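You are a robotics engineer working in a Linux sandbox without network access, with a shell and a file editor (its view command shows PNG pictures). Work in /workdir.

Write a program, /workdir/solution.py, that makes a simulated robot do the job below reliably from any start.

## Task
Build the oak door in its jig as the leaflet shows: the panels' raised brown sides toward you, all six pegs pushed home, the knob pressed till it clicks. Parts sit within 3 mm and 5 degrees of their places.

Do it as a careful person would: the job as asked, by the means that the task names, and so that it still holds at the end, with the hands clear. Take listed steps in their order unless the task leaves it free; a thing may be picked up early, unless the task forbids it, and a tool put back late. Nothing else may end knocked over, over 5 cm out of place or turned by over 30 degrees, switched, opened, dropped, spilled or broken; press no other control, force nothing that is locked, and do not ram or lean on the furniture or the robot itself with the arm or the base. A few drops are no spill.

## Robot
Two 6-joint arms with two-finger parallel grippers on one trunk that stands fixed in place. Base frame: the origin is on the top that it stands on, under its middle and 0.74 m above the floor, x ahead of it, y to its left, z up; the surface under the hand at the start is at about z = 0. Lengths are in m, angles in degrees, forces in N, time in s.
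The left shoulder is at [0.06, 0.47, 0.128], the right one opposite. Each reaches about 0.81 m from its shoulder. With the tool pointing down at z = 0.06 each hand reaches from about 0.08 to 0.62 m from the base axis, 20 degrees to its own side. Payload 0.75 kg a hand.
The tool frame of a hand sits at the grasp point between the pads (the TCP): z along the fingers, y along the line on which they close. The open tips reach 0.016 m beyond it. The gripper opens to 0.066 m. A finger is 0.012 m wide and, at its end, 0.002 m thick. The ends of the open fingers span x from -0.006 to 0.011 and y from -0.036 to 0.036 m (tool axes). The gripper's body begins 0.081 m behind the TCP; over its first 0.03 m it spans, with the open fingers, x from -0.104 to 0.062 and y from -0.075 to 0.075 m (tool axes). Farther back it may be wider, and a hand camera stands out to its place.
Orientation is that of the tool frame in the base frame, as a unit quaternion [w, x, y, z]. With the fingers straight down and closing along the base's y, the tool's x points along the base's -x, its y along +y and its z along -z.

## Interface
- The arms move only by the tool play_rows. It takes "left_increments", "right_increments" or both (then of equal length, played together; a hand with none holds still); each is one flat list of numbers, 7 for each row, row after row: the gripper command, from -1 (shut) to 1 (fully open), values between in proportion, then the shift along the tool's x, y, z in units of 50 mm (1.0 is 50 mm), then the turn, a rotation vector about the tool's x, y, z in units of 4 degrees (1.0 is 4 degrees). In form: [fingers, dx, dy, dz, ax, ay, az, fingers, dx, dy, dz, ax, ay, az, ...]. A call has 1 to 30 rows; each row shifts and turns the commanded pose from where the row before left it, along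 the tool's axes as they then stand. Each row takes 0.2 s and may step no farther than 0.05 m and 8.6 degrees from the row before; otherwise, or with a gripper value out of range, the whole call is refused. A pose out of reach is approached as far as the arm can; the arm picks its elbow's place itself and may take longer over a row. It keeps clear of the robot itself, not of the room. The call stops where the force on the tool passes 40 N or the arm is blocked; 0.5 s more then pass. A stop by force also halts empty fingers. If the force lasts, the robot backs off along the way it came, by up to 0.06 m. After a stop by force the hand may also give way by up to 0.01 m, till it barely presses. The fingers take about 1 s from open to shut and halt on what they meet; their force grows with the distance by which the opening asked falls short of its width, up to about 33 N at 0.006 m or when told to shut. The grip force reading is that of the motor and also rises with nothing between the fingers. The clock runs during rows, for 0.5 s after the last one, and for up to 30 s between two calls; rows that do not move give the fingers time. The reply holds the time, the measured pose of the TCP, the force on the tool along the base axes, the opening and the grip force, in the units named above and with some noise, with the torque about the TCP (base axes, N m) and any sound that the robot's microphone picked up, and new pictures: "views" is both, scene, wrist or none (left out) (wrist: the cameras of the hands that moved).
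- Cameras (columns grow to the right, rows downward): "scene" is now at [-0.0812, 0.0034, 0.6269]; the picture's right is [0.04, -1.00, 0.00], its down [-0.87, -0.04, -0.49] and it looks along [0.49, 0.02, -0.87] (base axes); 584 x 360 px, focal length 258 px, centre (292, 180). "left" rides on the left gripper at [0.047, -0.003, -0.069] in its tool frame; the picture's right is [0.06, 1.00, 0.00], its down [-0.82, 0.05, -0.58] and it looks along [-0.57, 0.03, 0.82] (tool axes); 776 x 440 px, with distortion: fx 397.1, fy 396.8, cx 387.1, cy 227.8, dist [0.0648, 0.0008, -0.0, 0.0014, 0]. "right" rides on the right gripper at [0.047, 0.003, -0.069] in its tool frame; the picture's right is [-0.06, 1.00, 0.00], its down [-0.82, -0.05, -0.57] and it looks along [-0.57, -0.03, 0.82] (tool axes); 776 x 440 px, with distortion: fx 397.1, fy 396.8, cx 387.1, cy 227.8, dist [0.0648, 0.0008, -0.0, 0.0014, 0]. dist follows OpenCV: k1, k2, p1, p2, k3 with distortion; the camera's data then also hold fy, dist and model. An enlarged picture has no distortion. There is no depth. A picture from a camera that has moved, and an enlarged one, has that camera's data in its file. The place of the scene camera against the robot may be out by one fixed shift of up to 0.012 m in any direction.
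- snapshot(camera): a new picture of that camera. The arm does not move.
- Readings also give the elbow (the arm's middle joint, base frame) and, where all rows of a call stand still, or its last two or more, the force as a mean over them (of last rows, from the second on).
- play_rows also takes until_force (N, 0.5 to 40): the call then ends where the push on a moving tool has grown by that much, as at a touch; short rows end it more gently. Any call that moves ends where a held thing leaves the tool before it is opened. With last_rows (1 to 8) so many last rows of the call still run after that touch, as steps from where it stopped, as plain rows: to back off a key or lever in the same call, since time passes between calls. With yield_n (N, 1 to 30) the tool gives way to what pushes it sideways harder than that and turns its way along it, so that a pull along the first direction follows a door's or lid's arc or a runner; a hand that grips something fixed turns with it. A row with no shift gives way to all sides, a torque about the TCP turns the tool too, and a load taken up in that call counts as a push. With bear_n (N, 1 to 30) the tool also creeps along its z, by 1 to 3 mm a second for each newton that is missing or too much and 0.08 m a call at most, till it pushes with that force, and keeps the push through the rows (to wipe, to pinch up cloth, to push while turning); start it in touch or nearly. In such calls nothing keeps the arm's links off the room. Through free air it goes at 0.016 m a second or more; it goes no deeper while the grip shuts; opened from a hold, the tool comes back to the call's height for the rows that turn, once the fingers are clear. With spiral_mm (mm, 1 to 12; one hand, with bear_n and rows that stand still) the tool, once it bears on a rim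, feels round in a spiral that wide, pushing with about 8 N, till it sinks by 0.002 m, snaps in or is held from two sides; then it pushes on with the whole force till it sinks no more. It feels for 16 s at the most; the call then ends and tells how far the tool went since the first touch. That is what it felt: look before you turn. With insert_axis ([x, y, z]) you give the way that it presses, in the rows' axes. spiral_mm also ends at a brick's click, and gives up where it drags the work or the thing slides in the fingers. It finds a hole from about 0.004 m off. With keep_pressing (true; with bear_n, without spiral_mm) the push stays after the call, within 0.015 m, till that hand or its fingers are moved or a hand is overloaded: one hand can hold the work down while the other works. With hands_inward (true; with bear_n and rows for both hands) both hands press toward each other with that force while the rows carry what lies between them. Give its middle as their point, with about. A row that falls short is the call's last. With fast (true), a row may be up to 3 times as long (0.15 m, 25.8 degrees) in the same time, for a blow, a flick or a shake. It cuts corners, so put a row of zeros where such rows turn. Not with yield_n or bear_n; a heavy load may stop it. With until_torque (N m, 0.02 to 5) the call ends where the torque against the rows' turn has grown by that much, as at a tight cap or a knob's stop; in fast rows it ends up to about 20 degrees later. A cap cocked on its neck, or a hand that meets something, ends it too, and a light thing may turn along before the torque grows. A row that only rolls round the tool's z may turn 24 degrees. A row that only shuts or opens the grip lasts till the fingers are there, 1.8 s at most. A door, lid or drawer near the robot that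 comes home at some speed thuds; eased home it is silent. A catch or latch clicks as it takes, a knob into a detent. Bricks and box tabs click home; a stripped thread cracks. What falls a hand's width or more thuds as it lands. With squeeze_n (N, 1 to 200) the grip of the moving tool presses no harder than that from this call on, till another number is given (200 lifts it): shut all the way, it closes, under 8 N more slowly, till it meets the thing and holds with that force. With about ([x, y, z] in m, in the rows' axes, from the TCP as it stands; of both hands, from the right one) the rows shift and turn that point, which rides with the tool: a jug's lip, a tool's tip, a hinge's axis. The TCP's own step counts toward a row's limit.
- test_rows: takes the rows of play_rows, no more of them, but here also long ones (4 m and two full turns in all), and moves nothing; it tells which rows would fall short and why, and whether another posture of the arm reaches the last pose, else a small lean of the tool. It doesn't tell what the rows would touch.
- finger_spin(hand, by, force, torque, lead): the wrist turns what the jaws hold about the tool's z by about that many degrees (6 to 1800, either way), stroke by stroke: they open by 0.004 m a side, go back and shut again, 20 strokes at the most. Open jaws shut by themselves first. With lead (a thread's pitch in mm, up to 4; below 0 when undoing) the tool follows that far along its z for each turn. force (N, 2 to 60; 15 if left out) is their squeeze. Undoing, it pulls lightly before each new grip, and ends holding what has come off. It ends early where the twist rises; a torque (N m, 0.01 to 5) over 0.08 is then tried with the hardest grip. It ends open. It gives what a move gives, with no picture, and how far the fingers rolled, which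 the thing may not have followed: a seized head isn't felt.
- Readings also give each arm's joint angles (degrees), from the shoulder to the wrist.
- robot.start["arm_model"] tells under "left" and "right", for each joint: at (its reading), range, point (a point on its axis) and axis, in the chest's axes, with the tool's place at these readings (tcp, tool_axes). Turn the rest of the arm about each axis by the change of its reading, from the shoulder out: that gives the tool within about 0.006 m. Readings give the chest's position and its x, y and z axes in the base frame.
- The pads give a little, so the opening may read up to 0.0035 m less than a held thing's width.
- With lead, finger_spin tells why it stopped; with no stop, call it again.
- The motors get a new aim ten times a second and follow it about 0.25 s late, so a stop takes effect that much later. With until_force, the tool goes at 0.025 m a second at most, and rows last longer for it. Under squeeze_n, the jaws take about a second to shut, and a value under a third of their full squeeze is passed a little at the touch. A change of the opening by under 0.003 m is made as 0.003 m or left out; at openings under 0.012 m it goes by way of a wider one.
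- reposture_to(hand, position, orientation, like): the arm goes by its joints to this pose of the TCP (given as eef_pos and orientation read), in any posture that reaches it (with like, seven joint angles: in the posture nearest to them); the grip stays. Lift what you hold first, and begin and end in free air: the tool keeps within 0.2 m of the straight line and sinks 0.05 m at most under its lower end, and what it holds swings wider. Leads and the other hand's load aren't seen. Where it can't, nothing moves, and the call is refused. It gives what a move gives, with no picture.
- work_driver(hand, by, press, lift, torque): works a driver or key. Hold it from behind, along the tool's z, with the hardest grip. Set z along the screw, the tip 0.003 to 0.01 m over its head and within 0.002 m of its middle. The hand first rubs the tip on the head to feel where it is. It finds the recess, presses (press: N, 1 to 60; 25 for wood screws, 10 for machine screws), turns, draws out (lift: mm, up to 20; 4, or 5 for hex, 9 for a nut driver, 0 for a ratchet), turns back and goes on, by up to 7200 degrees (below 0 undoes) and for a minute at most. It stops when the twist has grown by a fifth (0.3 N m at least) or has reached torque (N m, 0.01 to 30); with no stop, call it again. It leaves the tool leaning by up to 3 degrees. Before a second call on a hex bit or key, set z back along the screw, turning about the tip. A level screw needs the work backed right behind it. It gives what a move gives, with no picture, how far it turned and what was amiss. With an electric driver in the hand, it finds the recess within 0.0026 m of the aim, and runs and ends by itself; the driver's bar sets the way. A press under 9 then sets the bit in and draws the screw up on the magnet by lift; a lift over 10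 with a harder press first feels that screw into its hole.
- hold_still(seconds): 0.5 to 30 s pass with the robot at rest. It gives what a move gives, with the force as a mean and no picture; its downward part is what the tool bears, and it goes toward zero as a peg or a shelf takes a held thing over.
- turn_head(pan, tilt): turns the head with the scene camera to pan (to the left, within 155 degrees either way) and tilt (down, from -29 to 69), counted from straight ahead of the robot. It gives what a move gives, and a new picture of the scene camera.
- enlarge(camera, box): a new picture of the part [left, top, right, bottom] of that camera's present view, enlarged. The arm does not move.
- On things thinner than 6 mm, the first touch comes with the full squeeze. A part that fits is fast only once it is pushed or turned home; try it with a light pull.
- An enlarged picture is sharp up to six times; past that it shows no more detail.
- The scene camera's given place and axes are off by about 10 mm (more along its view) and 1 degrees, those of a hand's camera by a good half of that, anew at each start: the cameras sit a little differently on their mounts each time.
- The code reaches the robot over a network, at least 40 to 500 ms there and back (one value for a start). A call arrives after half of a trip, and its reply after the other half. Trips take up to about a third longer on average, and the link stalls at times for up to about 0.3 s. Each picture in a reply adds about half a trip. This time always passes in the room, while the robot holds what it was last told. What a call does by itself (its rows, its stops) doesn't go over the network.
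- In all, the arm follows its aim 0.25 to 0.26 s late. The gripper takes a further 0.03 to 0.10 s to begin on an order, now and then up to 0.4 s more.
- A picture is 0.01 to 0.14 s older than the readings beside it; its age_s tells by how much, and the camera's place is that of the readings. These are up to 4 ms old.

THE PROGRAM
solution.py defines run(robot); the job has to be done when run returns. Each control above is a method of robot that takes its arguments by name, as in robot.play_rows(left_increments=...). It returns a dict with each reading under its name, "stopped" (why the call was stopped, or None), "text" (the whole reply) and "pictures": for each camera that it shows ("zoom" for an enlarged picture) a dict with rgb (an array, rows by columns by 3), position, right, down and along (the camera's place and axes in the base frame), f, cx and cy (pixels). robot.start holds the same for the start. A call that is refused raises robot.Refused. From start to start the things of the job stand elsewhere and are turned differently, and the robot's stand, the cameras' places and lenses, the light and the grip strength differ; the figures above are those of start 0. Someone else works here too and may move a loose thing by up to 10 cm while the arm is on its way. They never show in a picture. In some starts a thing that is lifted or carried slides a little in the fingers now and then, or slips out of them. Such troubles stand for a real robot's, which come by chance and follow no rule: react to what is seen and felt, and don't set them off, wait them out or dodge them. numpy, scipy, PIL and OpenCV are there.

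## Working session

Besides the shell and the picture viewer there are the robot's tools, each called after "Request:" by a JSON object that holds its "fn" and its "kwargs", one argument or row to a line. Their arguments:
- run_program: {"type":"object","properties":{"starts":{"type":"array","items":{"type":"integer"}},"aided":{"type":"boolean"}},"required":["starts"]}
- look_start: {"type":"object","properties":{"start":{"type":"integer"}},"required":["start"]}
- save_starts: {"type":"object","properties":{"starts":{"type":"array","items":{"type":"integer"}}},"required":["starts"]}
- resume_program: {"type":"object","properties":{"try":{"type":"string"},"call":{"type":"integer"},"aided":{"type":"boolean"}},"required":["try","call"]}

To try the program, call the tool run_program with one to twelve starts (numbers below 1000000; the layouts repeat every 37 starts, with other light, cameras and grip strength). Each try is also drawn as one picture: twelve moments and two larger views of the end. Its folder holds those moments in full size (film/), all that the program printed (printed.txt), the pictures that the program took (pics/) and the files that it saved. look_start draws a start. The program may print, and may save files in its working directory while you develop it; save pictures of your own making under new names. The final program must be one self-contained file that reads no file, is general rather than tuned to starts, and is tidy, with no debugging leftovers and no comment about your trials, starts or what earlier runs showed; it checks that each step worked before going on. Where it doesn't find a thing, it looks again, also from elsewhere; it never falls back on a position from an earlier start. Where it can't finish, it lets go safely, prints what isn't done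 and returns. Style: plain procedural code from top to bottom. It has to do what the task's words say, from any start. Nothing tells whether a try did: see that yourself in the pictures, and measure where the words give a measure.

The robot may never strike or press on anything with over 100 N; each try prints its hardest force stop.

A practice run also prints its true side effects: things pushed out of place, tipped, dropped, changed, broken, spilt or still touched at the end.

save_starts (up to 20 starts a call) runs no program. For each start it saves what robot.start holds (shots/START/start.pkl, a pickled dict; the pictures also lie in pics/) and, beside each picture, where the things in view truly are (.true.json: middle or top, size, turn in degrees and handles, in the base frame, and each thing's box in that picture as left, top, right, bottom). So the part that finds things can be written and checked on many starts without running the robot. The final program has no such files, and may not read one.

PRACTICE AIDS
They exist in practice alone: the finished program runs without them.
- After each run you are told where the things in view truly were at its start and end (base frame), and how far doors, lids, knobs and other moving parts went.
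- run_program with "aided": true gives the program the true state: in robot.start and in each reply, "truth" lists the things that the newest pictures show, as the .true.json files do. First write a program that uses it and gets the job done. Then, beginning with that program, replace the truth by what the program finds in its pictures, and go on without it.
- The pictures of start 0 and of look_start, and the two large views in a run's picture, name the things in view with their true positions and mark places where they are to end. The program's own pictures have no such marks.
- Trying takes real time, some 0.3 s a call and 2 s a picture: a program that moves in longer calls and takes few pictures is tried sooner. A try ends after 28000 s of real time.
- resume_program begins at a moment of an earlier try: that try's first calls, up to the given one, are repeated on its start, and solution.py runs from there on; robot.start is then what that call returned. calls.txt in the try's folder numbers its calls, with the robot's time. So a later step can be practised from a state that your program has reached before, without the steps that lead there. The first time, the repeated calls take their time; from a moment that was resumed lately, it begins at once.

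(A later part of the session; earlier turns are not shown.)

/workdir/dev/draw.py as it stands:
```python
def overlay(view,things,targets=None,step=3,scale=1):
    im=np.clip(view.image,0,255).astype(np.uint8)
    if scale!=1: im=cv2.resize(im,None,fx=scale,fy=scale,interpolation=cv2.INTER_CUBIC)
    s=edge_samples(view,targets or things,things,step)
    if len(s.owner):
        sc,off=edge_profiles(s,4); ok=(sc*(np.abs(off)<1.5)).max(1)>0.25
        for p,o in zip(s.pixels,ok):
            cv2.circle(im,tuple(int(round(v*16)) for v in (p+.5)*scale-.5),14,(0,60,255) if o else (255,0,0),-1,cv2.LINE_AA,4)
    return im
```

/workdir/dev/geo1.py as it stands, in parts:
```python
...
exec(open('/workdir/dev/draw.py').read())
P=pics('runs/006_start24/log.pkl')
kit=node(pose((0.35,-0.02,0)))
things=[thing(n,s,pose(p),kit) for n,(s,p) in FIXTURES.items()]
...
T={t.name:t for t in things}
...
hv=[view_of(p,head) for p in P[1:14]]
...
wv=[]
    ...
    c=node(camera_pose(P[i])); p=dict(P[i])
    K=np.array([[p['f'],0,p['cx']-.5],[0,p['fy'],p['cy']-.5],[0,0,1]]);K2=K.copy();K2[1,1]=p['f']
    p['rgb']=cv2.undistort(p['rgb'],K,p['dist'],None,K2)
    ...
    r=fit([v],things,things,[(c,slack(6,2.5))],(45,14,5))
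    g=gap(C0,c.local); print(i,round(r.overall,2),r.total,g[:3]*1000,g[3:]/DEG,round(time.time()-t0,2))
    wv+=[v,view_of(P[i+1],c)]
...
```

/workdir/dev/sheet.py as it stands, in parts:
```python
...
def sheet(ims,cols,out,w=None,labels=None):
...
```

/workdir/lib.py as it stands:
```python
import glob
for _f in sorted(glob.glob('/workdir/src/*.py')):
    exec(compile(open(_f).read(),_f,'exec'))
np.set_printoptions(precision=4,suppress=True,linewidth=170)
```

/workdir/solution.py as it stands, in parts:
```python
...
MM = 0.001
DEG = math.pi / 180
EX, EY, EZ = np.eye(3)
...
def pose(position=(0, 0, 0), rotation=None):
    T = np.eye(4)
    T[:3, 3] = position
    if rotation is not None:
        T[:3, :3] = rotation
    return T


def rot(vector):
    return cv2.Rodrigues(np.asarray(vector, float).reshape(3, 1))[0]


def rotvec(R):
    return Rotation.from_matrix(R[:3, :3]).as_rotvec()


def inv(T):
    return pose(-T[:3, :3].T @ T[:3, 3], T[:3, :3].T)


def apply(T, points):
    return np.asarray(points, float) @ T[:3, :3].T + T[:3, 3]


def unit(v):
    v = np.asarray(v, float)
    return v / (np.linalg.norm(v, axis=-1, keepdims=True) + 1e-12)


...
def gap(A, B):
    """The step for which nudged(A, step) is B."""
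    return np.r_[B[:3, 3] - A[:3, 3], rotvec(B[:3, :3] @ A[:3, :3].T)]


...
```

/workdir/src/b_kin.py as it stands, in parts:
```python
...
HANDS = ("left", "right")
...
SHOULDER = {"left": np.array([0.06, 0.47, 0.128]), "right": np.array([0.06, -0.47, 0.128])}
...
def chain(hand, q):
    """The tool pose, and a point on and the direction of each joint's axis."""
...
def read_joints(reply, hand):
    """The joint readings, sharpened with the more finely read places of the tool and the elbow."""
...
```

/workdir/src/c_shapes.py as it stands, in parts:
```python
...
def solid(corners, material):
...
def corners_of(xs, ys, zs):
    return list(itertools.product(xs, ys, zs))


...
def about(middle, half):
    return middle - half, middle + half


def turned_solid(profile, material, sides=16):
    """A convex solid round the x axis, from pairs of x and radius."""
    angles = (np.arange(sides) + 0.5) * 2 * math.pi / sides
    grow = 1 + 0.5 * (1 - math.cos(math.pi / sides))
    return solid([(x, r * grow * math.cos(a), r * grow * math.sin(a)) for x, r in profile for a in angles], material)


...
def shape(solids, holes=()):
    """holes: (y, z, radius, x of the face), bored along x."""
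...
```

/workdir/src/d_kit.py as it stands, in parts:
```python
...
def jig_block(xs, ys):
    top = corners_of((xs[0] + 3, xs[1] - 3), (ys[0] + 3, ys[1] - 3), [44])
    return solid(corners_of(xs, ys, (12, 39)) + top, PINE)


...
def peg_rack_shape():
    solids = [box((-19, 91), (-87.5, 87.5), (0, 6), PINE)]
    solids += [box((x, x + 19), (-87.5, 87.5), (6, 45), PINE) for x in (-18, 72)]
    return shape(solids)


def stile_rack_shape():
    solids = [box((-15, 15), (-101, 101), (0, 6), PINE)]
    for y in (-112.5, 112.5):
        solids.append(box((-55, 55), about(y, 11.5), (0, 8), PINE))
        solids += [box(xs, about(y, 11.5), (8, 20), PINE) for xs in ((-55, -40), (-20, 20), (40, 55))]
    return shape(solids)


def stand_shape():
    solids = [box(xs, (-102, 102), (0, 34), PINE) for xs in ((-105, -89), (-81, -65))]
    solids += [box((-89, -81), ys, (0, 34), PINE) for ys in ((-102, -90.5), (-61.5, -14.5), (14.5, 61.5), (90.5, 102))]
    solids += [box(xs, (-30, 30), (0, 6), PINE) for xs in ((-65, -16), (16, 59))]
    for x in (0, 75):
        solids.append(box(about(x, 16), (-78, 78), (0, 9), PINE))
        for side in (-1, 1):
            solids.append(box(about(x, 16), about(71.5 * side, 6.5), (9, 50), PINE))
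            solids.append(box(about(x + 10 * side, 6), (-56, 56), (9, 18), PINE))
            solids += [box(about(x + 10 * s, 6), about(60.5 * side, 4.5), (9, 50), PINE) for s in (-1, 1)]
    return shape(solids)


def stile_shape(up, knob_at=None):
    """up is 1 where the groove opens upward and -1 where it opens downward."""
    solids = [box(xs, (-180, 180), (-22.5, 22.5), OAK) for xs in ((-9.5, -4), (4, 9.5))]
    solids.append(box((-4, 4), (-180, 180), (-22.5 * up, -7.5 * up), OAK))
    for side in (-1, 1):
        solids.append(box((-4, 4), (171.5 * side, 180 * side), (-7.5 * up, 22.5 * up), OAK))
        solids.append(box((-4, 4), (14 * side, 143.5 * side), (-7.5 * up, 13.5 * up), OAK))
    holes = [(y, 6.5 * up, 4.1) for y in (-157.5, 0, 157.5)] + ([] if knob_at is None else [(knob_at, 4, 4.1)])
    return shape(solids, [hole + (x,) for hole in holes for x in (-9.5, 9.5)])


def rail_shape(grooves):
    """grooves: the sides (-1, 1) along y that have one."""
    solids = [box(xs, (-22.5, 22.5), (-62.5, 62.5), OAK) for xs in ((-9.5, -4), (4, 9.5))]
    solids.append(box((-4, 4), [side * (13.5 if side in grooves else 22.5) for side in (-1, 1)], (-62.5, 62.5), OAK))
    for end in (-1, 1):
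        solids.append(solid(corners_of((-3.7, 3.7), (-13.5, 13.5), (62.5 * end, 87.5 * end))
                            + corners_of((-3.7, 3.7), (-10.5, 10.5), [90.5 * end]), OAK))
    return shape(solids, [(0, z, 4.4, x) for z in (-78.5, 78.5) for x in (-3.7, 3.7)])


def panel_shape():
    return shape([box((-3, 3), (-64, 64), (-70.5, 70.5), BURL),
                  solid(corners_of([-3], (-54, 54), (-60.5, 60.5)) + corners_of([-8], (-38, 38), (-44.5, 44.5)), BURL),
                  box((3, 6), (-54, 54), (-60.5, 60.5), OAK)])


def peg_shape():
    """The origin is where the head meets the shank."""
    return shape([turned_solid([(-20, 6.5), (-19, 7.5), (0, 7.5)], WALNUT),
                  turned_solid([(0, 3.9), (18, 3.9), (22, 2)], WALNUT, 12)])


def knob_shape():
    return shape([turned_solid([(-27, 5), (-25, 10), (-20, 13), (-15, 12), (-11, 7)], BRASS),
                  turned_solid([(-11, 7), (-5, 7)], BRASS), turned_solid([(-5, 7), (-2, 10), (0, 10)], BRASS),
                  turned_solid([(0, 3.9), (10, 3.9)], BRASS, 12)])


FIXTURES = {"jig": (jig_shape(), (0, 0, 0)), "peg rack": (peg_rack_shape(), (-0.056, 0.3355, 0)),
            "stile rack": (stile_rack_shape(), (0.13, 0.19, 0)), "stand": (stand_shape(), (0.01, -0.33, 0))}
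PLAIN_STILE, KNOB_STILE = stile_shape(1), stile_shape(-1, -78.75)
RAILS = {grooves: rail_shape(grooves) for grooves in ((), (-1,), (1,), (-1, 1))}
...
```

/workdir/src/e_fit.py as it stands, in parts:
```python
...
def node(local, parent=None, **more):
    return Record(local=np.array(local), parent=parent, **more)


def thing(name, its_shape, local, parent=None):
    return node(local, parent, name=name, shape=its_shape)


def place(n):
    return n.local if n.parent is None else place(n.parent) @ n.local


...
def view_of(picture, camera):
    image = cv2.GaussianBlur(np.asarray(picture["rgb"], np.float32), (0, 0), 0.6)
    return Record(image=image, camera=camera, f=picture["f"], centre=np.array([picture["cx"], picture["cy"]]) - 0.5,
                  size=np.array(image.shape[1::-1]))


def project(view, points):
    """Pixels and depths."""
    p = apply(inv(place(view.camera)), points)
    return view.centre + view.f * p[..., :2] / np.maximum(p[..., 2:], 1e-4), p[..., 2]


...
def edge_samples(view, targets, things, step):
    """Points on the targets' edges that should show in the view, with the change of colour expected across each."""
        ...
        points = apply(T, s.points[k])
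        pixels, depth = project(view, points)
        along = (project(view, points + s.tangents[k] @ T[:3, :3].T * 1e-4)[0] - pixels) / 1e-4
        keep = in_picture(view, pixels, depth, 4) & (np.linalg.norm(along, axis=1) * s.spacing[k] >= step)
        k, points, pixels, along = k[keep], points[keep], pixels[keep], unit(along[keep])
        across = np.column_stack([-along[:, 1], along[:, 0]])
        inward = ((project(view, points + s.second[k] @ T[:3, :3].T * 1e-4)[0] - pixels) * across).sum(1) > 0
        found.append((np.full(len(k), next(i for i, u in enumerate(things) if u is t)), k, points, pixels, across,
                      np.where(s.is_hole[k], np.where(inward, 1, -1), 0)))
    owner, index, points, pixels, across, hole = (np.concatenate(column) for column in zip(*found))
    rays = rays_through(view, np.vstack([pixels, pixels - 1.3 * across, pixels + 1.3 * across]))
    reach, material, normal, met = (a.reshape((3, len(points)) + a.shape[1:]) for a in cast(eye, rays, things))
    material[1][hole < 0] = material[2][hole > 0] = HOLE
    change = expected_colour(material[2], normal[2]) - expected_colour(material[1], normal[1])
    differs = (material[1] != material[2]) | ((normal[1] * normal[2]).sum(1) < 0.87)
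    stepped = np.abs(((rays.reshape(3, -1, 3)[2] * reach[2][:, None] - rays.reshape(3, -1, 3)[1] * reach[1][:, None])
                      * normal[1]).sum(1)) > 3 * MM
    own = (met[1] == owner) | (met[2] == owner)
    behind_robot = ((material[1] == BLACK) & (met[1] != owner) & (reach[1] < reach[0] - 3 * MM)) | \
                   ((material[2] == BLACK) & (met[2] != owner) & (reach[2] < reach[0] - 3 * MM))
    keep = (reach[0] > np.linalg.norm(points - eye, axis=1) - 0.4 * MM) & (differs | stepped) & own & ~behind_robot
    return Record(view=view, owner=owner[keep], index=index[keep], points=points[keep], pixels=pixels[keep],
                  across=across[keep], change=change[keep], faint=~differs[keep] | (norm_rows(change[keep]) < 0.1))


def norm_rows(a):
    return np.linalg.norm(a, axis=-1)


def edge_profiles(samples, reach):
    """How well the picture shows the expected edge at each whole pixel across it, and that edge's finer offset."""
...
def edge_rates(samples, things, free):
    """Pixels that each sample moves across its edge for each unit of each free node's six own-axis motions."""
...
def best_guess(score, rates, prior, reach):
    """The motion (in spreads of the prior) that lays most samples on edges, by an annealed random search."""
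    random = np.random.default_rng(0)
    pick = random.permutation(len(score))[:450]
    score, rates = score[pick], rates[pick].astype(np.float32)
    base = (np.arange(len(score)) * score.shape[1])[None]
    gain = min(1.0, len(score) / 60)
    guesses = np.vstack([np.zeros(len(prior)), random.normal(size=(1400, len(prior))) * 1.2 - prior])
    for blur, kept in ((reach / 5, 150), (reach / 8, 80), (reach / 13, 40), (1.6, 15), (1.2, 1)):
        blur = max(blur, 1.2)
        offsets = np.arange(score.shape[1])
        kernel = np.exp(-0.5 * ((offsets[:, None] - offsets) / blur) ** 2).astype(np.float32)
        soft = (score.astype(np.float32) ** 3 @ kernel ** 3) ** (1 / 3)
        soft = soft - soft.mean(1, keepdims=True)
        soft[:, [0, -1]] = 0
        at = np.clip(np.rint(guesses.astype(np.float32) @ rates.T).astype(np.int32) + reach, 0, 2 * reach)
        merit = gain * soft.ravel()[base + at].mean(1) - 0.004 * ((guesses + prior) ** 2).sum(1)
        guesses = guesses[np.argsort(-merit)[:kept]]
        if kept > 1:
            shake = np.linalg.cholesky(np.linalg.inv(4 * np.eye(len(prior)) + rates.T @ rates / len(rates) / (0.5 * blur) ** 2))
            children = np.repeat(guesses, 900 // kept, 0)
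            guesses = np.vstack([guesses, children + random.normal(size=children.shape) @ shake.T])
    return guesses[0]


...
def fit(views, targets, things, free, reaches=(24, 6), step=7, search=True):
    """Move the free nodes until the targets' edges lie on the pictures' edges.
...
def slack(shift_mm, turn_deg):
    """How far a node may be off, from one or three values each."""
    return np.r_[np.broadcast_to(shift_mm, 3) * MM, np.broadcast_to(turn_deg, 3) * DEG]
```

View /workdir/v/a.png

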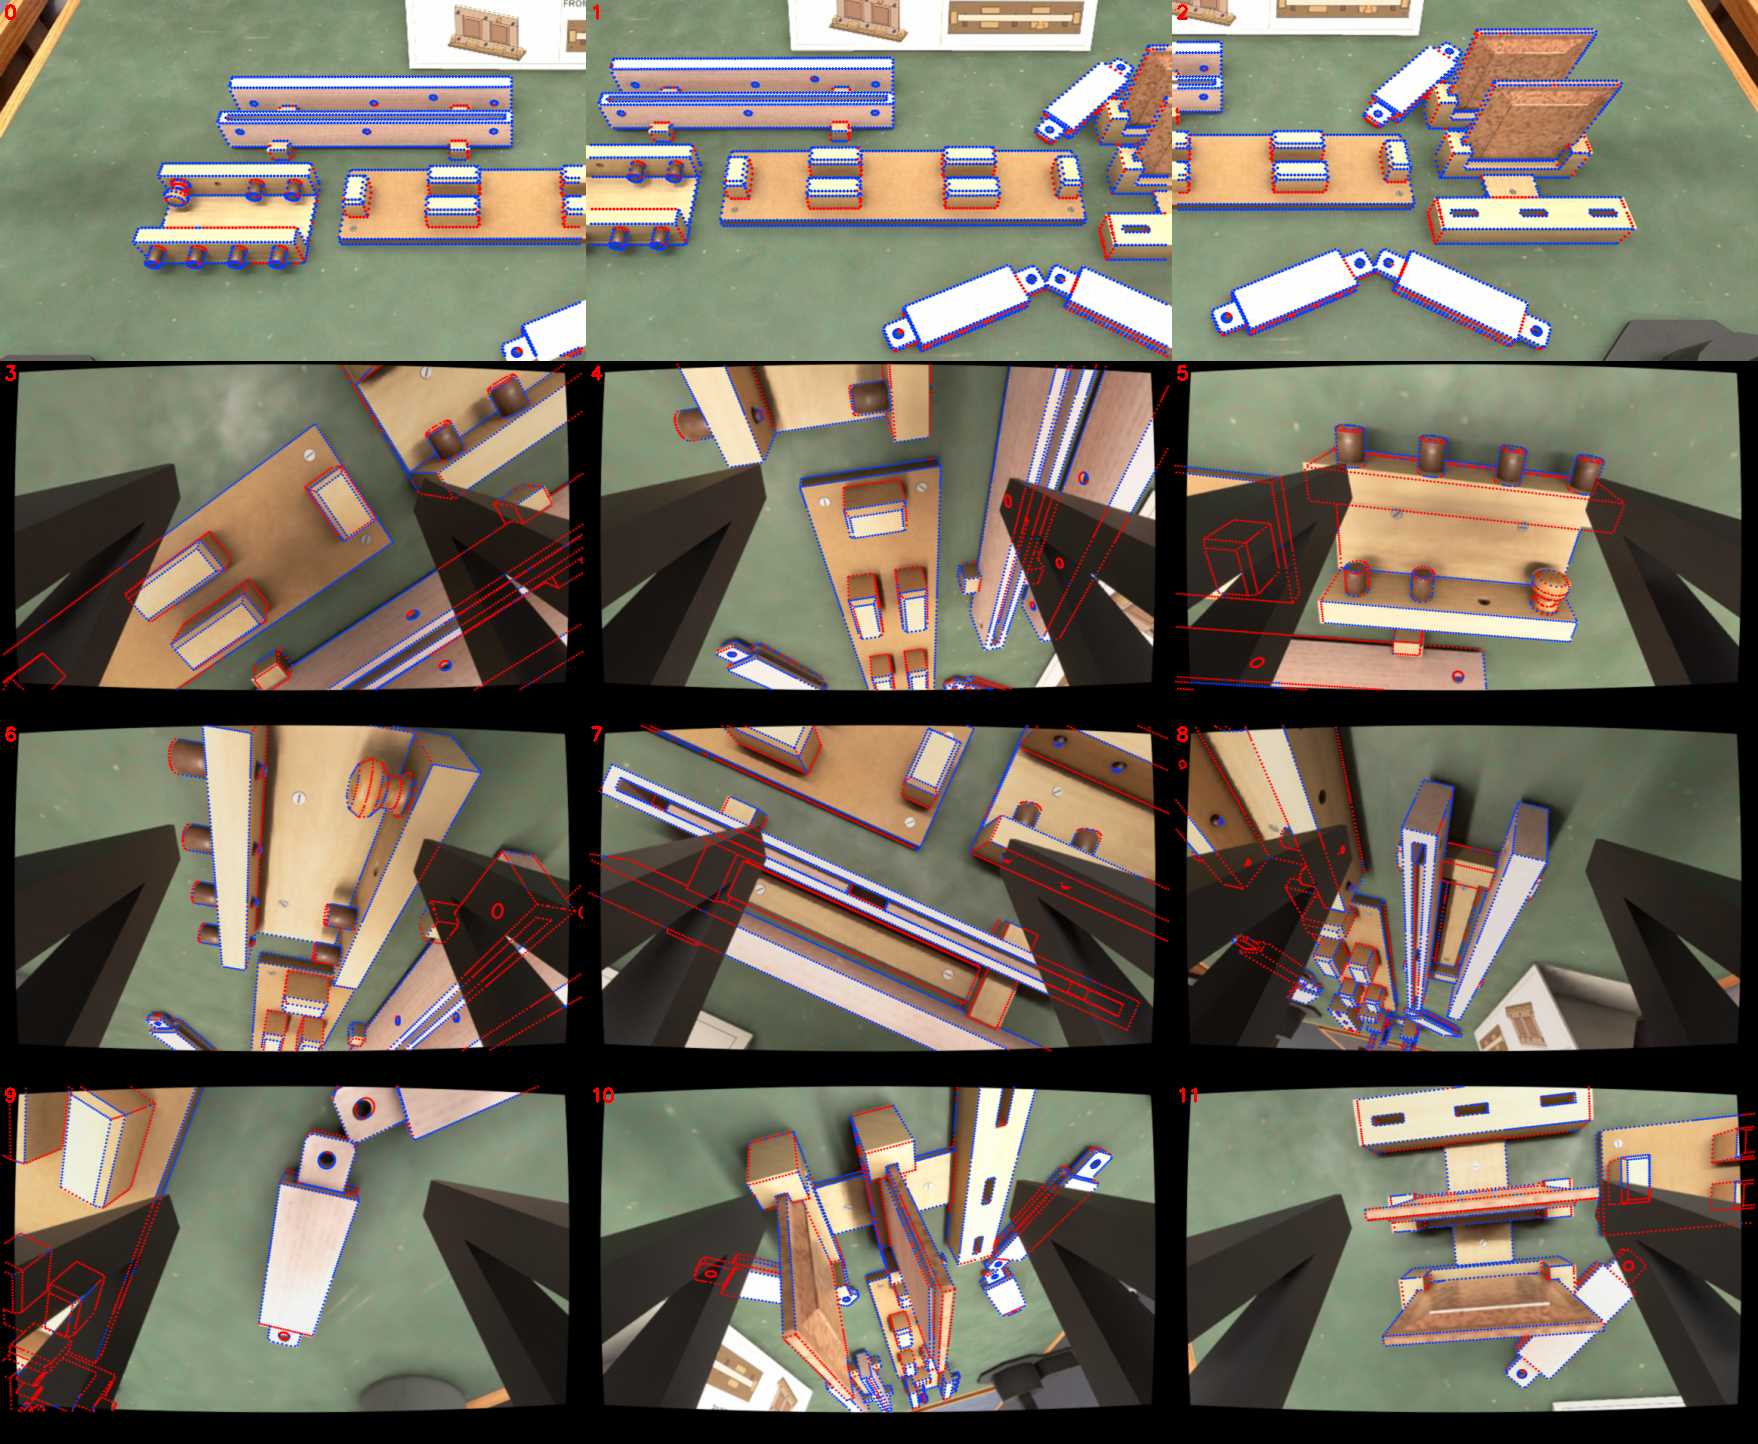

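```bash
cd /workdir; sed -i "s/K2=K.copy();K2\[1,1\]=p\['f'\]/K2=K.copy();p['f']*=1.08;K2[0,0]=K2[1,1]=p['f']/; s/^    g=gap(C0,c.local); print/    g=gap(C0,c.local); (print if __name__=='__main__' else lambda *a:0)/" dev/geo1.py
cat > dev/geo2.py <<'E'
import sys; sys.path.insert(0,'/workdir')
from dev.geo1 import *
views=hv+wv
cams=[head]+[v.camera for v in wv[::2]]
free=[(c,slack(2,.5)) for c in cams]
loose=[t for t in things if t.parent is None]
for it in range(2):
    fit(views,things,things,free+[(t,slack(0.7,0.5) if t.name not in('plain','knobst') else slack(.3,.05)) for t in loose],(6,),search=False,step=9)
free=[(c,slack(1,.3)) for c in cams]+[(t,slack(0.3,0.3) if t.name not in('plain','knobst') else slack(.1,.02)) for t in loose]
B=[b for b in (edge_samples(v,things,things,6) for v in views) if len(b.owner)]
R=int(sys.argv[1]) if len(sys.argv)>1 else 9
sc,off=(np.vstack(a) for a in zip(*[edge_profiles(b,R) for b in B]))
sp=np.concatenate([s for _,s in free])
J=np.vstack([edge_rates(b,things,free) for b in B])*sp
keys={};rows=[];i=0
def grp(t): return {'r0':'rail','r1':'rail','r2':'rail','p0':'panel','p1':'panel','plain':'stile','knobst':'kst'}.get(t.name,'peg' if t.name[:3]=='peg' and t.name[3]!=' ' else t.name)
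for b in B:
    for k in range(len(b.owner)):
        t=things[b.owner[k]];s=t.shape;j=b.index[k];g=grp(t);Rt=place(t)[:3,:3]
        n1,n2,p=s.first[j],s.second[j],s.points[j]
        M=np.linalg.inv(np.array([n1,n2,s.tangents[j]]))
        def rate(d): return ((project(b.view,b.points[k]+Rt@d*1e-4)[0]-b.pixels[k])@b.across[k])/1e-4
        if s.is_hole[j]:
            tag='z%+d'%round(p[2]/0.05) if g=='rail' else 'y%+d'%round(p[1]/0.08)
            for key,d in (((g,'hole r'),-n2),((g,'hole y',tag),EY),((g,'hole z',tag),EZ)): rows.append((i,keys.setdefault(key,len(keys)),rate(d)))
        elif g not in('peg','knob'):
            for n,d in ((n1,M[:,0]),(n2,M[:,1])):
                a=np.abs(n).argmax()
                if abs(n[a])>.999: key=(g,'xyz'[a],round(p[a]*1000,2)); d=d*np.sign(n[a])
                else: key=(g,'slant',tuple(np.round(np.abs(n),2)))
                rows.append((i,keys.setdefault(key,len(keys)),rate(d)))
        i+=1
G=np.zeros((i,len(keys)))
for a,c,v in rows: G[a,c]+=v*0.001
J=np.hstack([J,G]); x=np.zeros(J.shape[1])
for w in (R*.6,R*.45,R*.3,2,1.5,1.2,1,1):
  for _ in range(2):
    miss=off-(J@x)[:,None]; pull=sc*np.exp(-.5*(miss/w)**2); be=pull.argmax(1); r_=np.arange(len(be)); W=pull[r_,be]
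    H=np.eye(len(x))+J.T@(J*W[:,None])/4; x=np.linalg.solve(H,J.T@(W*off[r_,be])/4)
sd=np.sqrt(np.diag(np.linalg.inv(H))); n0=len(sp)
last=None
for key in sorted(keys,key=lambda k:(k[0],k[1],k[2:] if len(k)>2 else ())):
    c=keys[key]; m=G[:,c]!=0
    if sd[n0+c]>0.45: continue
    if key[:2]!=last: print(); print(*key[:2],end=': '); last=key[:2]
    if key[1] in 'xyz': print(f'{key[2]:g}>{key[2]+x[n0+c]:.1f}({(W[m]>.25).mean():.1f})',end=' ')
    else: print(*[str(np.array(k)) for k in key[2:]],f'{x[n0+c]:+.2f}',end='; ')
print()
for t,m in zip(loose,(x[:n0]*sp).reshape(-1,6)[len(cams):]): print(t.name,np.round((place(t)[:3,3]+place(t)[:3,:3]@m[:3]-(.35,-.02,0))*1000,1),np.round((rotvec(place(t))+m[3:])/DEG,1),end=' | ')
E
python3 dev/geo2.py 12
```

```text
0.8178294573643411 2838 [[-0.1774  0.0139  0.1161 -0.2017 -0.2341  0.1124]] 0.31603169441223145
0.7708718841841733 9187 [[-0.0936  0.9246 -0.0084  0.6655  0.0253 -0.1902]] 0.9779021739959717

jig slant: [0.   0.86 0.51] +0.20; [0.86 0.   0.51] +0.23; 
jig x: -50>-49.9(0.9) -34>-34.0(0.4) -20>-20.1(0.4) -10>-13.0(0.4) 10>9.9(0.5) 20>20.2(0.2) 34>34.0(0.3) 50>49.9(0.8) 
jig y: -210>-209.8(0.6) -204.5>-204.6(0.5) -180.5>-180.5(0.4) -109>-108.9(0.4) -49>-48.9(0.4) 49>48.8(0.3) 109>108.9(0.4) 180.5>180.5(0.4) 204.5>204.6(0.4) 210>209.8(0.8) 
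jig z: 0>0.6(0.8) 12>11.7(0.6) 44>44.4(0.8) 
kst hole r: -1.03; 
kst hole y: y+0 -0.12; 
kst hole z: y+0 +1.85; 
kst x: -9.5>-9.8(0.8) 9.5>9.3(0.8) 
kst y: -180>-180.1(0.7) 180>180.1(0.9) 
kst z: -22.5>-22.7(0.8) 22.5>22.3(0.8) 
panel slant: [0.95 0.   0.3 ] +0.00; [0.95 0.3  0.  ] +0.11; 
panel x: -8>-8.9(0.7) -3>-2.9(0.7) 3>3.5(0.7) 6>5.7(0.7) 
panel y: -64>-64.1(0.8) -54>-54.3(0.9) 54>54.6(0.7) 64>64.3(0.7) 
panel z: 60.5>60.7(0.8) 70.5>68.7(0.6) 
peg rack x: -19>-19.2(0.8) -18>-18.8(0.9) 1>0.1(0.4) 72>71.3(0.9) 91>90.2(0.7) 
peg rack y: -87.5>-87.9(0.7) 87.5>87.4(0.8) 
peg rack z: 0>0.7(0.7) 6>6.2(0.7) 45>44.2(0.8) 
rail hole r: -0.03; 
rail hole y: z+1 +0.06; z+2 +0.07; z-1 +0.02; z-2 -0.02; 
rail hole z: z+1 +1.00; z+2 +1.14; z-1 -0.73; z-2 -0.80; 
rail slant: [0.   0.71 0.71] +0.01; 
rail x: -9.5>-9.3(0.8) -4>-3.6(0.3) -3.7>-3.5(0.7) 3.7>3.4(0.5) 4>4.4(0.4) 9.5>9.1(0.9) 
rail y: -22.5>-22.4(0.6) -13.5>-13.5(0.7) 13.5>13.6(0.7) 22.5>22.5(0.8) 
rail z: -90.5>-90.6(0.5) -62.5>-62.2(0.6) 62.5>62.6(0.6) 90.5>90.0(0.6) 
stand x: -105>-104.9(0.9) -89>-89.2(0.7) -81>-80.8(0.7) -65>-65.0(0.8) -16>-15.9(0.9) -4>-3.9(0.8) 4>3.9(0.6) 16>16.0(0.7) 59>58.9(0.9) 71>71.1(0.8) 79>79.0(0.8) 91>90.9(0.5) 
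stand y: -102>-104.6(0.9) -78>-79.7(0.9) -65>-65.3(1.0) -56>-57.4(0.8) -30>-29.8(1.0) -14.5>-14.4(0.6) 14.5>14.6(0.8) 30>30.1(0.8) 56>57.6(0.8) 61.5>60.7(0.3) 65>65.5(0.8) 78>80.0(0.7) 90.5>89.7(0.5) 102>104.9(0.7) 
stand z: 0>0.5(0.8) 6>6.0(0.8) 18>17.7(0.8) 34>34.1(0.9) 50>49.9(0.9) 
stile hole r: -0.53; 
stile hole y: y+0 +0.08; y-2 -0.12; 
stile hole z: y+0 -0.55; y-2 -0.29; 
stile x: -9.5>-9.9(0.8) -4>-4.1(0.8) 4>3.5(0.7) 9.5>9.3(0.8) 
stile y: -180>-180.1(0.8) -171.5>-171.4(0.9) -14>-13.9(0.5) 14>13.7(0.5) 143.5>143.7(0.9) 171.5>171.4(0.3) 180>180.1(0.7) 
stile z: -22.5>-22.5(0.9) 13.5>13.7(0.6) 22.5>22.5(0.8) 
stile rack x: -55>-54.7(0.8) -40>-40.3(0.7) -15>-11.7(0.6) 15>12.2(0.9) 20>19.7(0.6) 55>55.3(0.4) 
stile rack y: -124>-126.8(0.7) -101>-103.1(0.5) 101>103.1(0.7) 124>126.9(0.7) 
stile rack z: 0>0.3(0.5) 20>17.9(0.7) 
plain [100.6 190.1  30.5] [ 0.  -0.  -0.1] | knobst [160.6 190.   30.6] [ 0.  -0.  -0.1] | r0 [-156.4  -64.6    9.9] [ 52.1  78.4 -51.7] | r1 [-162.8 -236.4    9.8] [ 90.1  53.  -89.8] | r2 [ 136.9 -243.7    9.4] [ 36.3  84.5 -35.5] | p0 [   9.6 -330.1   79.8] [0.2 0.2 0. ] | p1 [  84.6 -330.1   78.3] [ 0.   0.1 -0. ] | peg0 [-73.3 267.4  29.6] [ 0.  -0.6 -0.3] | peg1 [-73.3 312.7  29.6] [ 0.  -0.7 -0.1] | peg2 [-73.2 358.   29.7] [ 0.  -0.5 -0.1] | peg3 [-73.2 403.1  29.7] [ 0.  -0.3 -0.1] | peg4 [ 16.8 267.7  30.1] [ 0.1 -0.8 -0. ] | peg5 [ 17.2 312.8  29.6] [ 0.  -0.3 -0.1] | knob [ 15.1 403.   29.6] [0.  0.  0.3] | 
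```

```bash
cd /workdir; python3 - <<'E'
s=open('src/d_kit.py').read()
s=s.replace("(12, 39)) + top","(12, 39.5)) + top")
s=s.replace("""solids = [box((-19, 91), (-87.5, 87.5), (0, 6), PINE)]
    solids += [box((x, x + 19), (-87.5, 87.5), (6, 45), PINE) for x in (-18, 72)]""","""solids = [box((0, 109), (-87.5, 87.5), (0, 6), PINE)]
    solids += [box((x, x + 19), (-87.5, 87.5), (6, 44), PINE) for x in (0, 90)]""")
s=s.replace("(-0.056, 0.3355, 0)","(-0.075, 0.335, 0)")
s=s.replace("box((-15, 15), (-101, 101), (0, 6)","box((-12, 12), (-103, 103), (0, 6)").replace("(-112.5, 112.5)","(-115, 115)").replace("about(y, 11.5), (0, 8)","about(y, 12), (0, 8)").replace("about(y, 11.5), (8, 20)","about(y, 12), (8, 18)")
s=s.replace("(-102, 102), (0, 34)","(-105, 105), (0, 34)").replace("((-105, -89), (-81, -65))","((-105, -89.2), (-80.8, -65))").replace("box((-89, -81), ys","box((-89.2, -80.8), ys").replace("((-102, -90.5), (-61.5, -14.5), (14.5, 61.5), (90.5, 102))","((-105, -89.5), (-60.5, -14.5), (14.5, 60.5), (89.5, 105))")
s=s.replace("(-78, 78), (0, 9)","(-80, 80), (0, 9)").replace("about(71.5 * side, 6.5)","(65.3 * side, 80 * side)").replace("(-56, 56), (9, 18)","(-57.5, 57.5), (9, 18)").replace("about(60.5 * side, 4.5)","(57.5 * side, 65.3 * side)")
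s=s.replace("(-3.7, 3.7)","(-3.5, 3.5)").replace("(-78.5, 78.5)","(-79.5, 79.5)").replace("6.5 * up, 4.1","6 * up, 4.1").replace("(knob_at, 4, 4.1)","(knob_at, 4, 4.1)")
s=s.replace("corners_of([-8]","corners_of([-8.5]").replace("box((3, 6)","box((3, 5.5)")
s=s.replace("[(-20, 6.5), (-19, 7.5), (0, 7.5)]","[(-18, 6.5), (-17, 7.5), (0, 7.5)]").replace("(18, 3.9), (22, 2)","(20, 3.9), (24, 2)")
open('src/d_kit.py','w').write(s)
s=open('dev/geo1.py').read()
s=s.replace('.276,','.275,').replace('.366,','.365,')
open('dev/geo1.py','w').write(s)
E
python3 dev/geo2.py 5 | grep -v "^stand\|^jig\|rack [xyz]"; cat > dev/geo3.py <<'E'
import sys; sys.path.insert(0,'/workdir')
from dev.geo1 import *
def crop(v,name,w=150,X=None):
    c=project(v,place(T[name])[:3,3] if X is None else np.array(X))[0]; im=overlay(v,things,step=4,scale=3)
    return cv2.getRectSubPix(im,(w*3,w*3),tuple(map(float,c*3)))
sheet([crop(wv[8],'knob',110,(.352,.3825,.03)),crop(wv[8],'peg3',110),crop(wv[9],'peg2',110),crop(wv[7],'peg5',110),crop(wv[7],'knob',150,(.352,.3825,.03)),crop(wv[19],'plain',110,(.44,.17,.037)),crop(wv[19],'plain',110,(.50,.17,.024)),crop(hv[5],'plain',110,(.50,.09,.034))],4,'v/a.png',w=400)
E
python3 dev/geo3.py
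```

```text
0.8476589797344515 2862 [[-0.1562  0.1751  0.1668 -0.082  -0.2522  0.0815]] 0.3296470642089844
0.8526810090641039 9157 [[-0.0591  0.6375 -0.053   0.4631  0.0271 -0.0954]] 1.0310869216918945

kst hole r: -0.65; 
kst hole y: y+0 -0.14; y+2 +0.44; y-1 -0.77; 
kst hole z: y+0 +1.16; y-1 -0.51; 
kst x: -9.5>-9.5(0.8) 9.5>9.6(0.8) 
kst y: -180>-180.1(0.8) 180>180.0(0.9) 
kst z: -22.5>-22.9(0.8) 22.5>22.1(0.8) 
panel slant: [0.95 0.   0.33] +0.14; [0.95 0.33 0.  ] +0.17; 
panel x: -8.5>-9.0(0.7) -3>-3.0(0.7) 3>3.4(0.7) 5.5>5.5(0.7) 
panel y: -64>-64.2(0.8) -54>-54.4(0.9) 54>54.5(0.7) 64>64.2(0.7) 
panel z: 60.5>61.6(0.8) 70.5>69.6(0.7) 
rail hole r: +0.06; 
rail hole y: z+2 -0.01; z-2 -0.06; 
rail hole z: z+2 +0.06; z-2 +0.06; 
rail slant: [0.   0.71 0.71] +0.03; 
rail x: -9.5>-9.2(0.8) -4>-3.4(0.3) -3.5>-3.4(0.7) 3.5>3.4(0.5) 4>4.5(0.5) 9.5>9.2(0.9) 
rail y: -22.5>-22.5(0.7) -13.5>-13.6(0.7) 13.5>13.6(0.7) 22.5>22.5(0.8) 
rail z: -90.5>-90.6(0.5) -62.5>-62.3(0.6) 62.5>62.5(0.6) 90.5>89.9(0.6) 
stile hole r: -0.49; 
stile hole y: y+0 -0.11; y-2 -0.17; 
stile hole z: y+0 -0.09; y-2 +0.11; 
stile x: -9.5>-9.6(0.9) -4>-3.8(0.8) 4>3.8(0.7) 9.5>9.6(0.8) 
stile y: -180>-180.1(0.8) -171.5>-171.5(0.9) -14>-13.9(0.5) 14>13.8(0.5) 143.5>143.7(0.9) 171.5>171.4(0.3) 180>180.1(0.7) 
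stile z: -22.5>-22.7(0.9) 13.5>13.4(0.7) 22.5>22.3(0.8) 
plain [100.1 190.1  30.5] [ 0. -0.  0.] | knobst [160.1 190.   30.6] [ 0. -0. -0.] | r0 [-156.4  -64.6    9.9] [ 52.1  78.5 -51.7] | r1 [-163.  -236.5    9.8] [ 90.1  52.9 -89.9] | r2 [ 137.2 -243.9    9.3] [ 36.3  84.6 -35.5] | p0 [   9.7 -330.1   78.7] [-0.1  0.1  0. ] | p1 [  84.7 -330.    78.1] [ 0.  -0.1  0. ] | peg0 [-75.7 267.4  29.4] [ 0.1 -0.6 -0.3] | peg1 [-75.6 312.6  29.3] [-0.1 -0.5 -0.4] | peg2 [-75.5 357.7  29.2] [ 0.1 -0.2 -0. ] | peg3 [-75.5 402.9  29. ] [ 0.1 -0.2  0.1] | peg4 [ 14.4 267.6  29.8] [ 0.2 -0.9 -0.2] | peg5 [ 14.7 312.6  29.3] [-0.1 -0.3 -0.1] | knob [ 14.7 402.7  29.3] [ 0.  -0.1  0.1] | 
0.8476589797344515 2862 [[-0.1562  0.1751  0.1668 -0.082  -0.2522  0.0815]] 0.3282816410064697
0.8526810090641039 9157 [[-0.0591  0.6375 -0.053   0.4631  0.0271 -0.0954]] 1.0508911609649658
```

View /workdir/v/a.png

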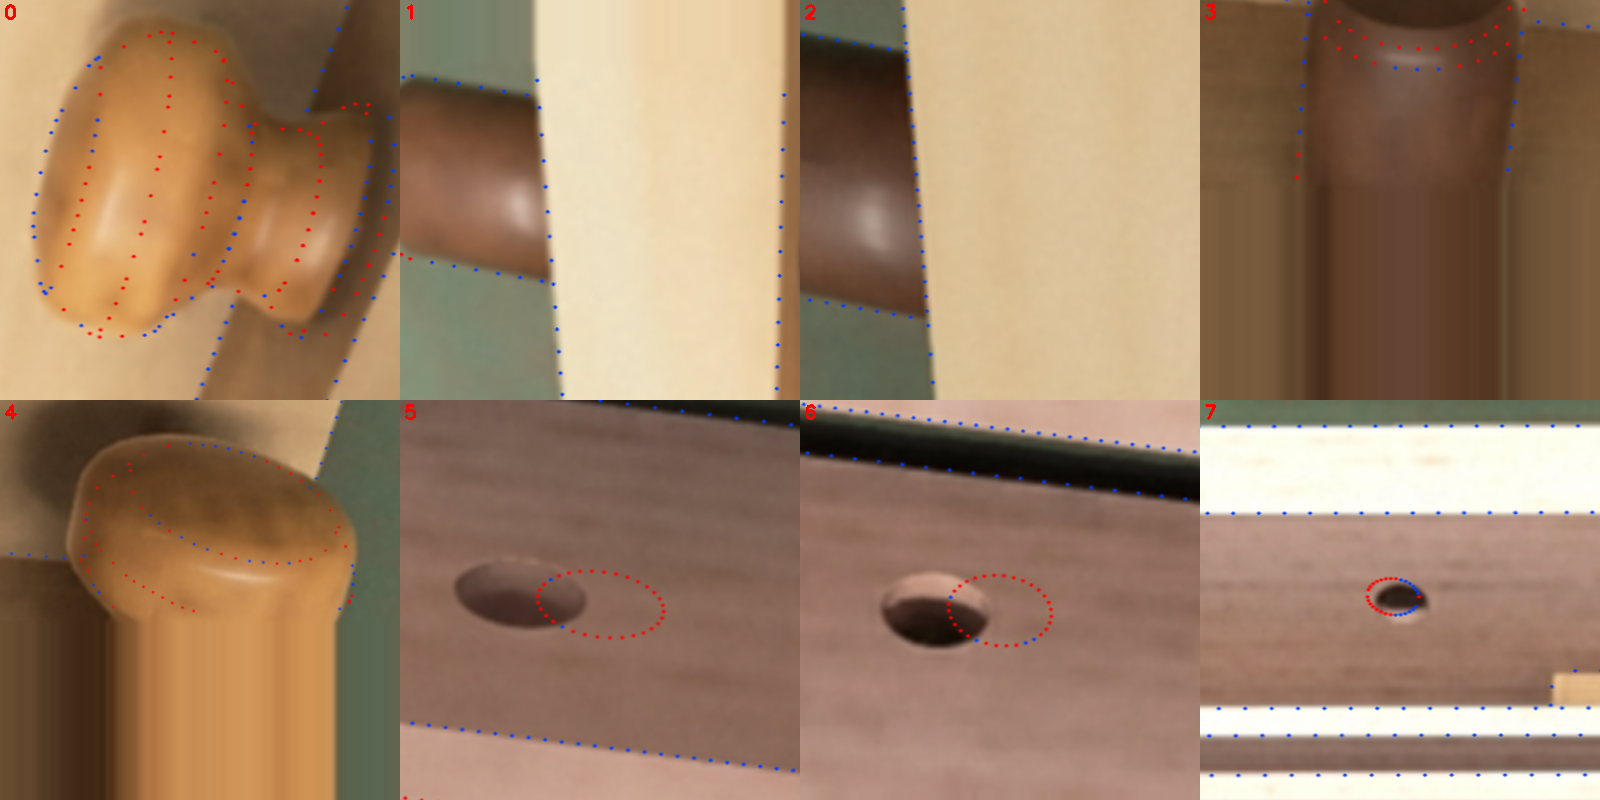

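```bash
cd /workdir; python3 - <<'E'
from lib import *
import pickle
L=pickle.load(open('runs/006_start24/log.pkl','rb'))
M=[e for e in L if e[0]=='move']
t=0
for e in M[20:26]+M[-9:]:
    q=read_joints(e[3],e[1]); print(e[1][0],round(e[3]['time']-t,1),np.round(e[2]/DEG,0),np.round((q-e[2])/DEG,2),e[3][e[1]+'_ft_force']); t=e[3]['time']
s=open('src/d_kit.py').read()
s=s.replace("((-9.5, -4), (4, 9.5))","((-9.5, -3.8), (3.8, 9.5))").replace("box((-4, 4)","box((-3.8, 3.8)").replace("14 * side, 143.5","13.9 * side, 143.6").replace("171.5 *","171.4 *")
s=s.replace("6 * up, 4.1","5.5 * up, 4.2").replace("(knob_at, 4, 4.1)","(knob_at, 2.5, 4.2)").replace("stile_shape(-1, -78.75)","stile_shape(-1, -80)")
s=s.replace("[(-27, 5), (-25, 10), (-20, 13), (-15, 12), (-11, 7)]","[(-27, 5), (-25.5, 10), (-22.5, 12.7), (-16, 12.7), (-12, 9), (-10, 7)]").replace("[(-11, 7), (-5, 7)]","[(-10, 7), (-5, 7)]").replace("(-2, 10), (0, 10)","(-2, 9), (0, 9)")
open('src/d_kit.py','w').write(s)
s=open('src/e_fit.py').read()
s=s.replace("""    pick = random.permutation(len(score))[:450]
""","""    leverage = ((rates @ np.linalg.inv(np.eye(len(prior)) + rates.T @ rates / 4)) * rates).sum(1)
    chance = np.minimum(leverage, 12 * leverage.mean()) + 0.25 * leverage.mean()
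    pick = random.choice(len(score), 450, p=chance / chance.sum())
    gain = min(1.0, len(score) / 60)
""").replace("""    gain = min(1.0, len(score) / 60)
    guesses""","    guesses")
s=s.replace("""np.where(s.is_hole[k], np.where(inward, 1, -1), 0)))
    owner, index, points, pixels, across, hole =""","""np.where(s.is_hole[k], np.where(inward, 1, -1), 0),
                      s.is_hole[k] & ((unit(sight[k]) * s.second[k]).sum(1) > 0.25)))
    owner, index, points, pixels, across, hole, lip =""").replace("faint=~differs[keep] | (norm_rows(change[keep]) < 0.1))","faint=(~differs | lip | (norm_rows(change) < 0.1))[keep])")
open('src/e_fit.py','w').write(s)
E
cat > src/f_body.py <<'E'

# ---------------------------------------------------------------- the robot's own shape, and clearance

OPEN = 0.066
FINGER_TIP, FINGER_ROOT = ((-6, 6), (0, 2), 16), ((-25, 27), (3, 20), -42)


def finger_shape(side):
    """The finger on that side (-1, 1) of the tool's y; its origin moves with the opening."""
    (tip_x, tip_y, tip_z), (root_x, root_y, root_z) = FINGER_TIP, FINGER_ROOT
    root = corners_of(root_x, np.multiply(root_y, side), [root_z])
    return shape([solid(corners_of(tip_x, np.multiply(tip_y, side), [tip_z]) + root, BLACK),
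                  solid(root + corners_of((-29, 29), (3 * side, 24 * side), [-81]), BLACK)])


FINGERS = {side: finger_shape(side) for side in (-1, 1)}
PALM = shape([box((-31, 33), (-74, 74), (-116, -81), BLACK), box((-31, 33), (-24, 24), (-205, -116), BLACK),
              box((-104, -31), (-24, 24), (-140, -90), BLACK), box((33, 60), (-9, 9), (-88, -72), BLACK)])
LIMB = shape([box((-32, 32), (-32, 32), (-20, 320), BLACK)])
PEDESTAL = shape([turned_solid([(0, 104), (14, 104)], BLACK, 8), turned_solid([(14, 74), (85, 74), (165, 45)], BLACK, 8)])
POST = shape([box((-40, 40), (-40, 40), (0, 14), BLACK), box((-22, 22), (-22, 22), (14, 560), BLACK)])


def finger_balls():
    """Balls (x, y, z, radius in mm) that cover the finger on the side of +y."""
    (tip_x, tip_y, tip_z), (root_x, root_y, root_z) = FINGER_TIP, FINGER_ROOT
    balls = []
    for z in (15, 11, 7, 2, -4, -11, -19, -28, -38):
        t = (tip_z - z) / (tip_z - root_z)
        xs, ys = (np.array(a) + t * (np.array(b) - a) for a, b in ((tip_x, root_x), (tip_y, root_y)))
        r = (ys[1] - ys[0]) / 2
        balls += [(x, ys.mean(), z, r) for x in np.linspace(xs[0] + 0.7 * r, xs[1] - 0.7 * r, 4)]
    return np.array(balls + [(x, 13, z, 13) for x in (-19, 0, 20) for z in (-52, -70)]) * MM


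FINGER_BALLS = finger_balls()
PALM_BALLS = np.array([(x, y, -99, 21) for x in (-16, 18) for y in np.linspace(-60, 60, 6)]
                      + [(0, 0, z, 38) for z in (-130, -165, -200)]
                      + [(-45, 0, -118, 22), (-78, -8, -114, 28), (-78, 8, -114, 28), (50, 0, -71, 12), (38, 0, -80, 10)]) * MM


def boxes_of(things):
    """Every solid of the things as a box: turns, middles and half sizes."""
    turns, middles, halves = [np.eye(3)], [np.array([0, 0, -1.0])], [np.array([9, 9, 1.0])]
    for t in things:
        T = place(t)
        for s in t.shape.solids:
            turns.append(T[:3, :3])
            middles.append(apply(T, s.middle))
            halves.append(np.ptp(s.corners, axis=0) / 2)
    return Record(turns=np.array(turns), middles=np.array(middles), halves=np.array(halves))


def box_gaps(boxes, points, within=0.15):
    """Each point's distance from the nearest box (the table is one); distances above within are not exact."""
    low, high = points.min(0) - within, points.max(0) + within
    extent = np.einsum("bij,bj->bi", np.abs(boxes.turns), boxes.halves)
    near = np.all((boxes.middles + extent > low) & (boxes.middles - extent < high), axis=1)
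    if not near.any():
        return np.full(len(points), within)
    outside = np.abs((points[None] - boxes.middles[near, None]) @ boxes.turns[near]) - boxes.halves[near, None]
    deepest = np.maximum(np.maximum(outside[..., 0], outside[..., 1]), outside[..., 2])
    outside = np.maximum(outside, 0)
    return (np.sqrt(np.einsum("bpi,bpi->bp", outside, outside)) + np.minimum(deepest, 0)).min(0)


def hand_balls(opening):
    finger = FINGER_BALLS + (0, opening / 2, 0, 0)
    return np.vstack([finger, finger * (1, -1, 1, 1), PALM_BALLS])


def limb_balls(points):
    """Balls along the forearm and the outer part of the upper arm, from the points of chain()."""
    shoulder, elbow, wrist = points[1], points[2], points[3]
    along = np.array([0.0, 0.14, 0.28, 0.42, 0.56, 0.7, 0.85])[:, None]
    return np.vstack([np.column_stack([elbow + along * (wrist - elbow), [0.055, 0.05, 0.048, 0.046, 0.044, 0.04, 0.038]]),
                      np.column_stack([shoulder + along[3:] * (elbow - shoulder), [0.06] * 4])])


def surface_points(its_shape, spacing=0.008):
    """Points along a shape's edges."""
    points = its_shape.points[(its_shape.spacing >= spacing * 0.7) & ~its_shape.is_hole]
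    points = np.vstack([points] + [s.corners for s in its_shape.solids])
    return points[np.unique(np.round(points / (0.7 * spacing)), axis=0, return_index=True)[1]]

E
cat > dev/geo4.py <<'E'
import sys; sys.path.insert(0,'/workdir')
from dev.geo1 import *
L=pickle.load(open('runs/006_start24/log.pkl','rb'))
ims=[]
for e,p in zip([e for e in L if e[0]=='move'][-4:],P[-4:]):
    q=read_joints(e[3],'right'); Tt,pts,ax=chain('right',q)
    hand=node(Tt); parts=[thing('f%d'%s,FINGERS[s],pose((0,s*.033,0)),hand) for s in(-1,1)]+[thing('palm',PALM,np.eye(4),hand)]
    v=view_of(p,head)
    r=fit([v],parts,things+parts,[(hand,slack(6,3))],(30,10,5)); print(r.share,gap(Tt,hand.local))
    im=np.clip(v.image,0,255).astype(np.uint8); im=cv2.resize(im,None,fx=1.5,fy=1.5)
    for b in np.vstack([np.column_stack([apply(hand.local,hand_balls(.066)[:,:3]),hand_balls(.066)[:,3]]),limb_balls(pts)]):
        u,d=project(v,b[:3]); cv2.circle(im,tuple(int(x*1.5) for x in u),int(1.5*b[3]*v.f/d),(255,255,0),1)
    ims.append(im)
extra=[thing('ped',PEDESTAL,pose(SHOULDER[h]*(1,1,0),rot((0,-math.pi/2,0)))) for h in HANDS]+[thing('post',POST,np.eye(4))]
v=view_of(P[0],head)
sheet(ims[1:3]+[overlay(v,things+extra,extra,scale=1.5)],2,'v/a.png',w=800)
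E
python3 dev/geo4.py
```

```text
l 80.0 [-31.  17.  92.   2. 108.   9.] [ 0.19 -0.81 -0.58 -0.18  0.34  0.45] [0.3, 0.1, 2.2]
l 2.6 [-31.  14.  84.   2. 119.   9.] [ 0.09  1.15  0.48 -0.38 -0.27  0.02] [-0.2, -0.1, -3.3]
l 2.8 [-24.  29.  53.   0. 122.  -4.] [ 0.12 -0.51  0.03 -0.57  0.07  0.09] [-9.2, 3.8, -4.3]
l 2.0 [-24.  29.  69.   0. 106.  -5.] [ 0.2  -0.03 -0.46 -0.54  0.37  0.13] [3.3, -1.9, 2.2]
l 2.6 [-24.  28.  58.   0. 118.  -4.] [ 0.18  0.22  0.51 -0.56 -0.25  0.04] [-5.8, 2.5, -3.9]
l 3.8 [-28.  42.  45. -27. 111. -53.] [ 0.28 -0.39  0.08 -0.23  0.1  -0.  ] [-10.5, 5.8, -3.2]
r 135.3 [ 15.  11.  76.  12. 118.  21.] [-0.52 -0.41 -0.03  0.4   0.04 -0.54] [-4.8, -2.1, -2.3]
r 6.7 [ 33.  11.  78.   1.  97. 113.] [-0.38 -0.38 -0.35  0.43  0.42 -0.69] [0.6, -1.0, 0.6]
r 1.6 [ 33.  11.  79.   1.  95. 113.] [-0.37 -0.31 -0.4   0.44  0.25 -0.68] [2.2, 0.6, 2.3]
r 2.4 [ 33.  11.  71.   1. 103. 113.] [-0.39 -0.82  0.67  0.41 -0.35 -0.76] [-6.1, -4.1, -3.3]
r 7.8 [-10. -25. 105.   0.  95.   0.] [-1.11  0.83 -0.1   1.   -0.1  -1.1 ] [4.5, -0.8, 1.9]
r 8.6 [ 54.  -5. 132. 130.  50.  38.] [-0.28 -0.9   0.06 -0.37  0.23 -0.31] [0.5, 0.5, 0.8]
r 4.6 [ 54.  -5. 132. 130.  50.  94.] [-0.19 -0.64  0.15 -0.47  0.17 -0.39] [0.2, -0.8, 0.8]
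r 6.2 [ 54.  -5. 132. 130.  50.   4.] [-0.22 -0.56  0.12 -0.65  0.2   0.23] [-1.1, -0.3, 2.0]
r 11.4 [ 54.  -5. 132. -50. -50.   4.] [-0.23 -0.54  0.17 -0.54  0.27  0.04] [1.4, 0.1, 0.1]
0.8487924396219811 2857 [[-0.1476  0.1817  0.1659 -0.0777 -0.2587  0.079 ]] 0.323591947555542
0.8546765734265734 9152 [[-0.0648  0.5975 -0.05    0.4353  0.0322 -0.0855]] 1.0232036113739014
{'f-1': 0.44, 'f1': 0.4166666666666667, 'palm': 0.25} [-0.0105  0.0019 -0.0101  0.0276  0.0716  0.0151]
{'f-1': 0.6153846153846154, 'f1': 0.5, 'palm': 0.21296296296296297} [-0.0134  0.0023 -0.0111 -0.0195 -0.0077 -0.0011]
{'f-1': 0.2727272727272727, 'f1': 0.10869565217391304, 'palm': 0.376} [-0.0025  0.001  -0.0017  0.0145  0.0218 -0.0028]
{'f-1': 0.23809523809523808, 'f1': 0.027777777777777776, 'palm': 0.3380281690140845} [-0.0082  0.0034 -0.0094  0.0004  0.0256  0.0425]
```

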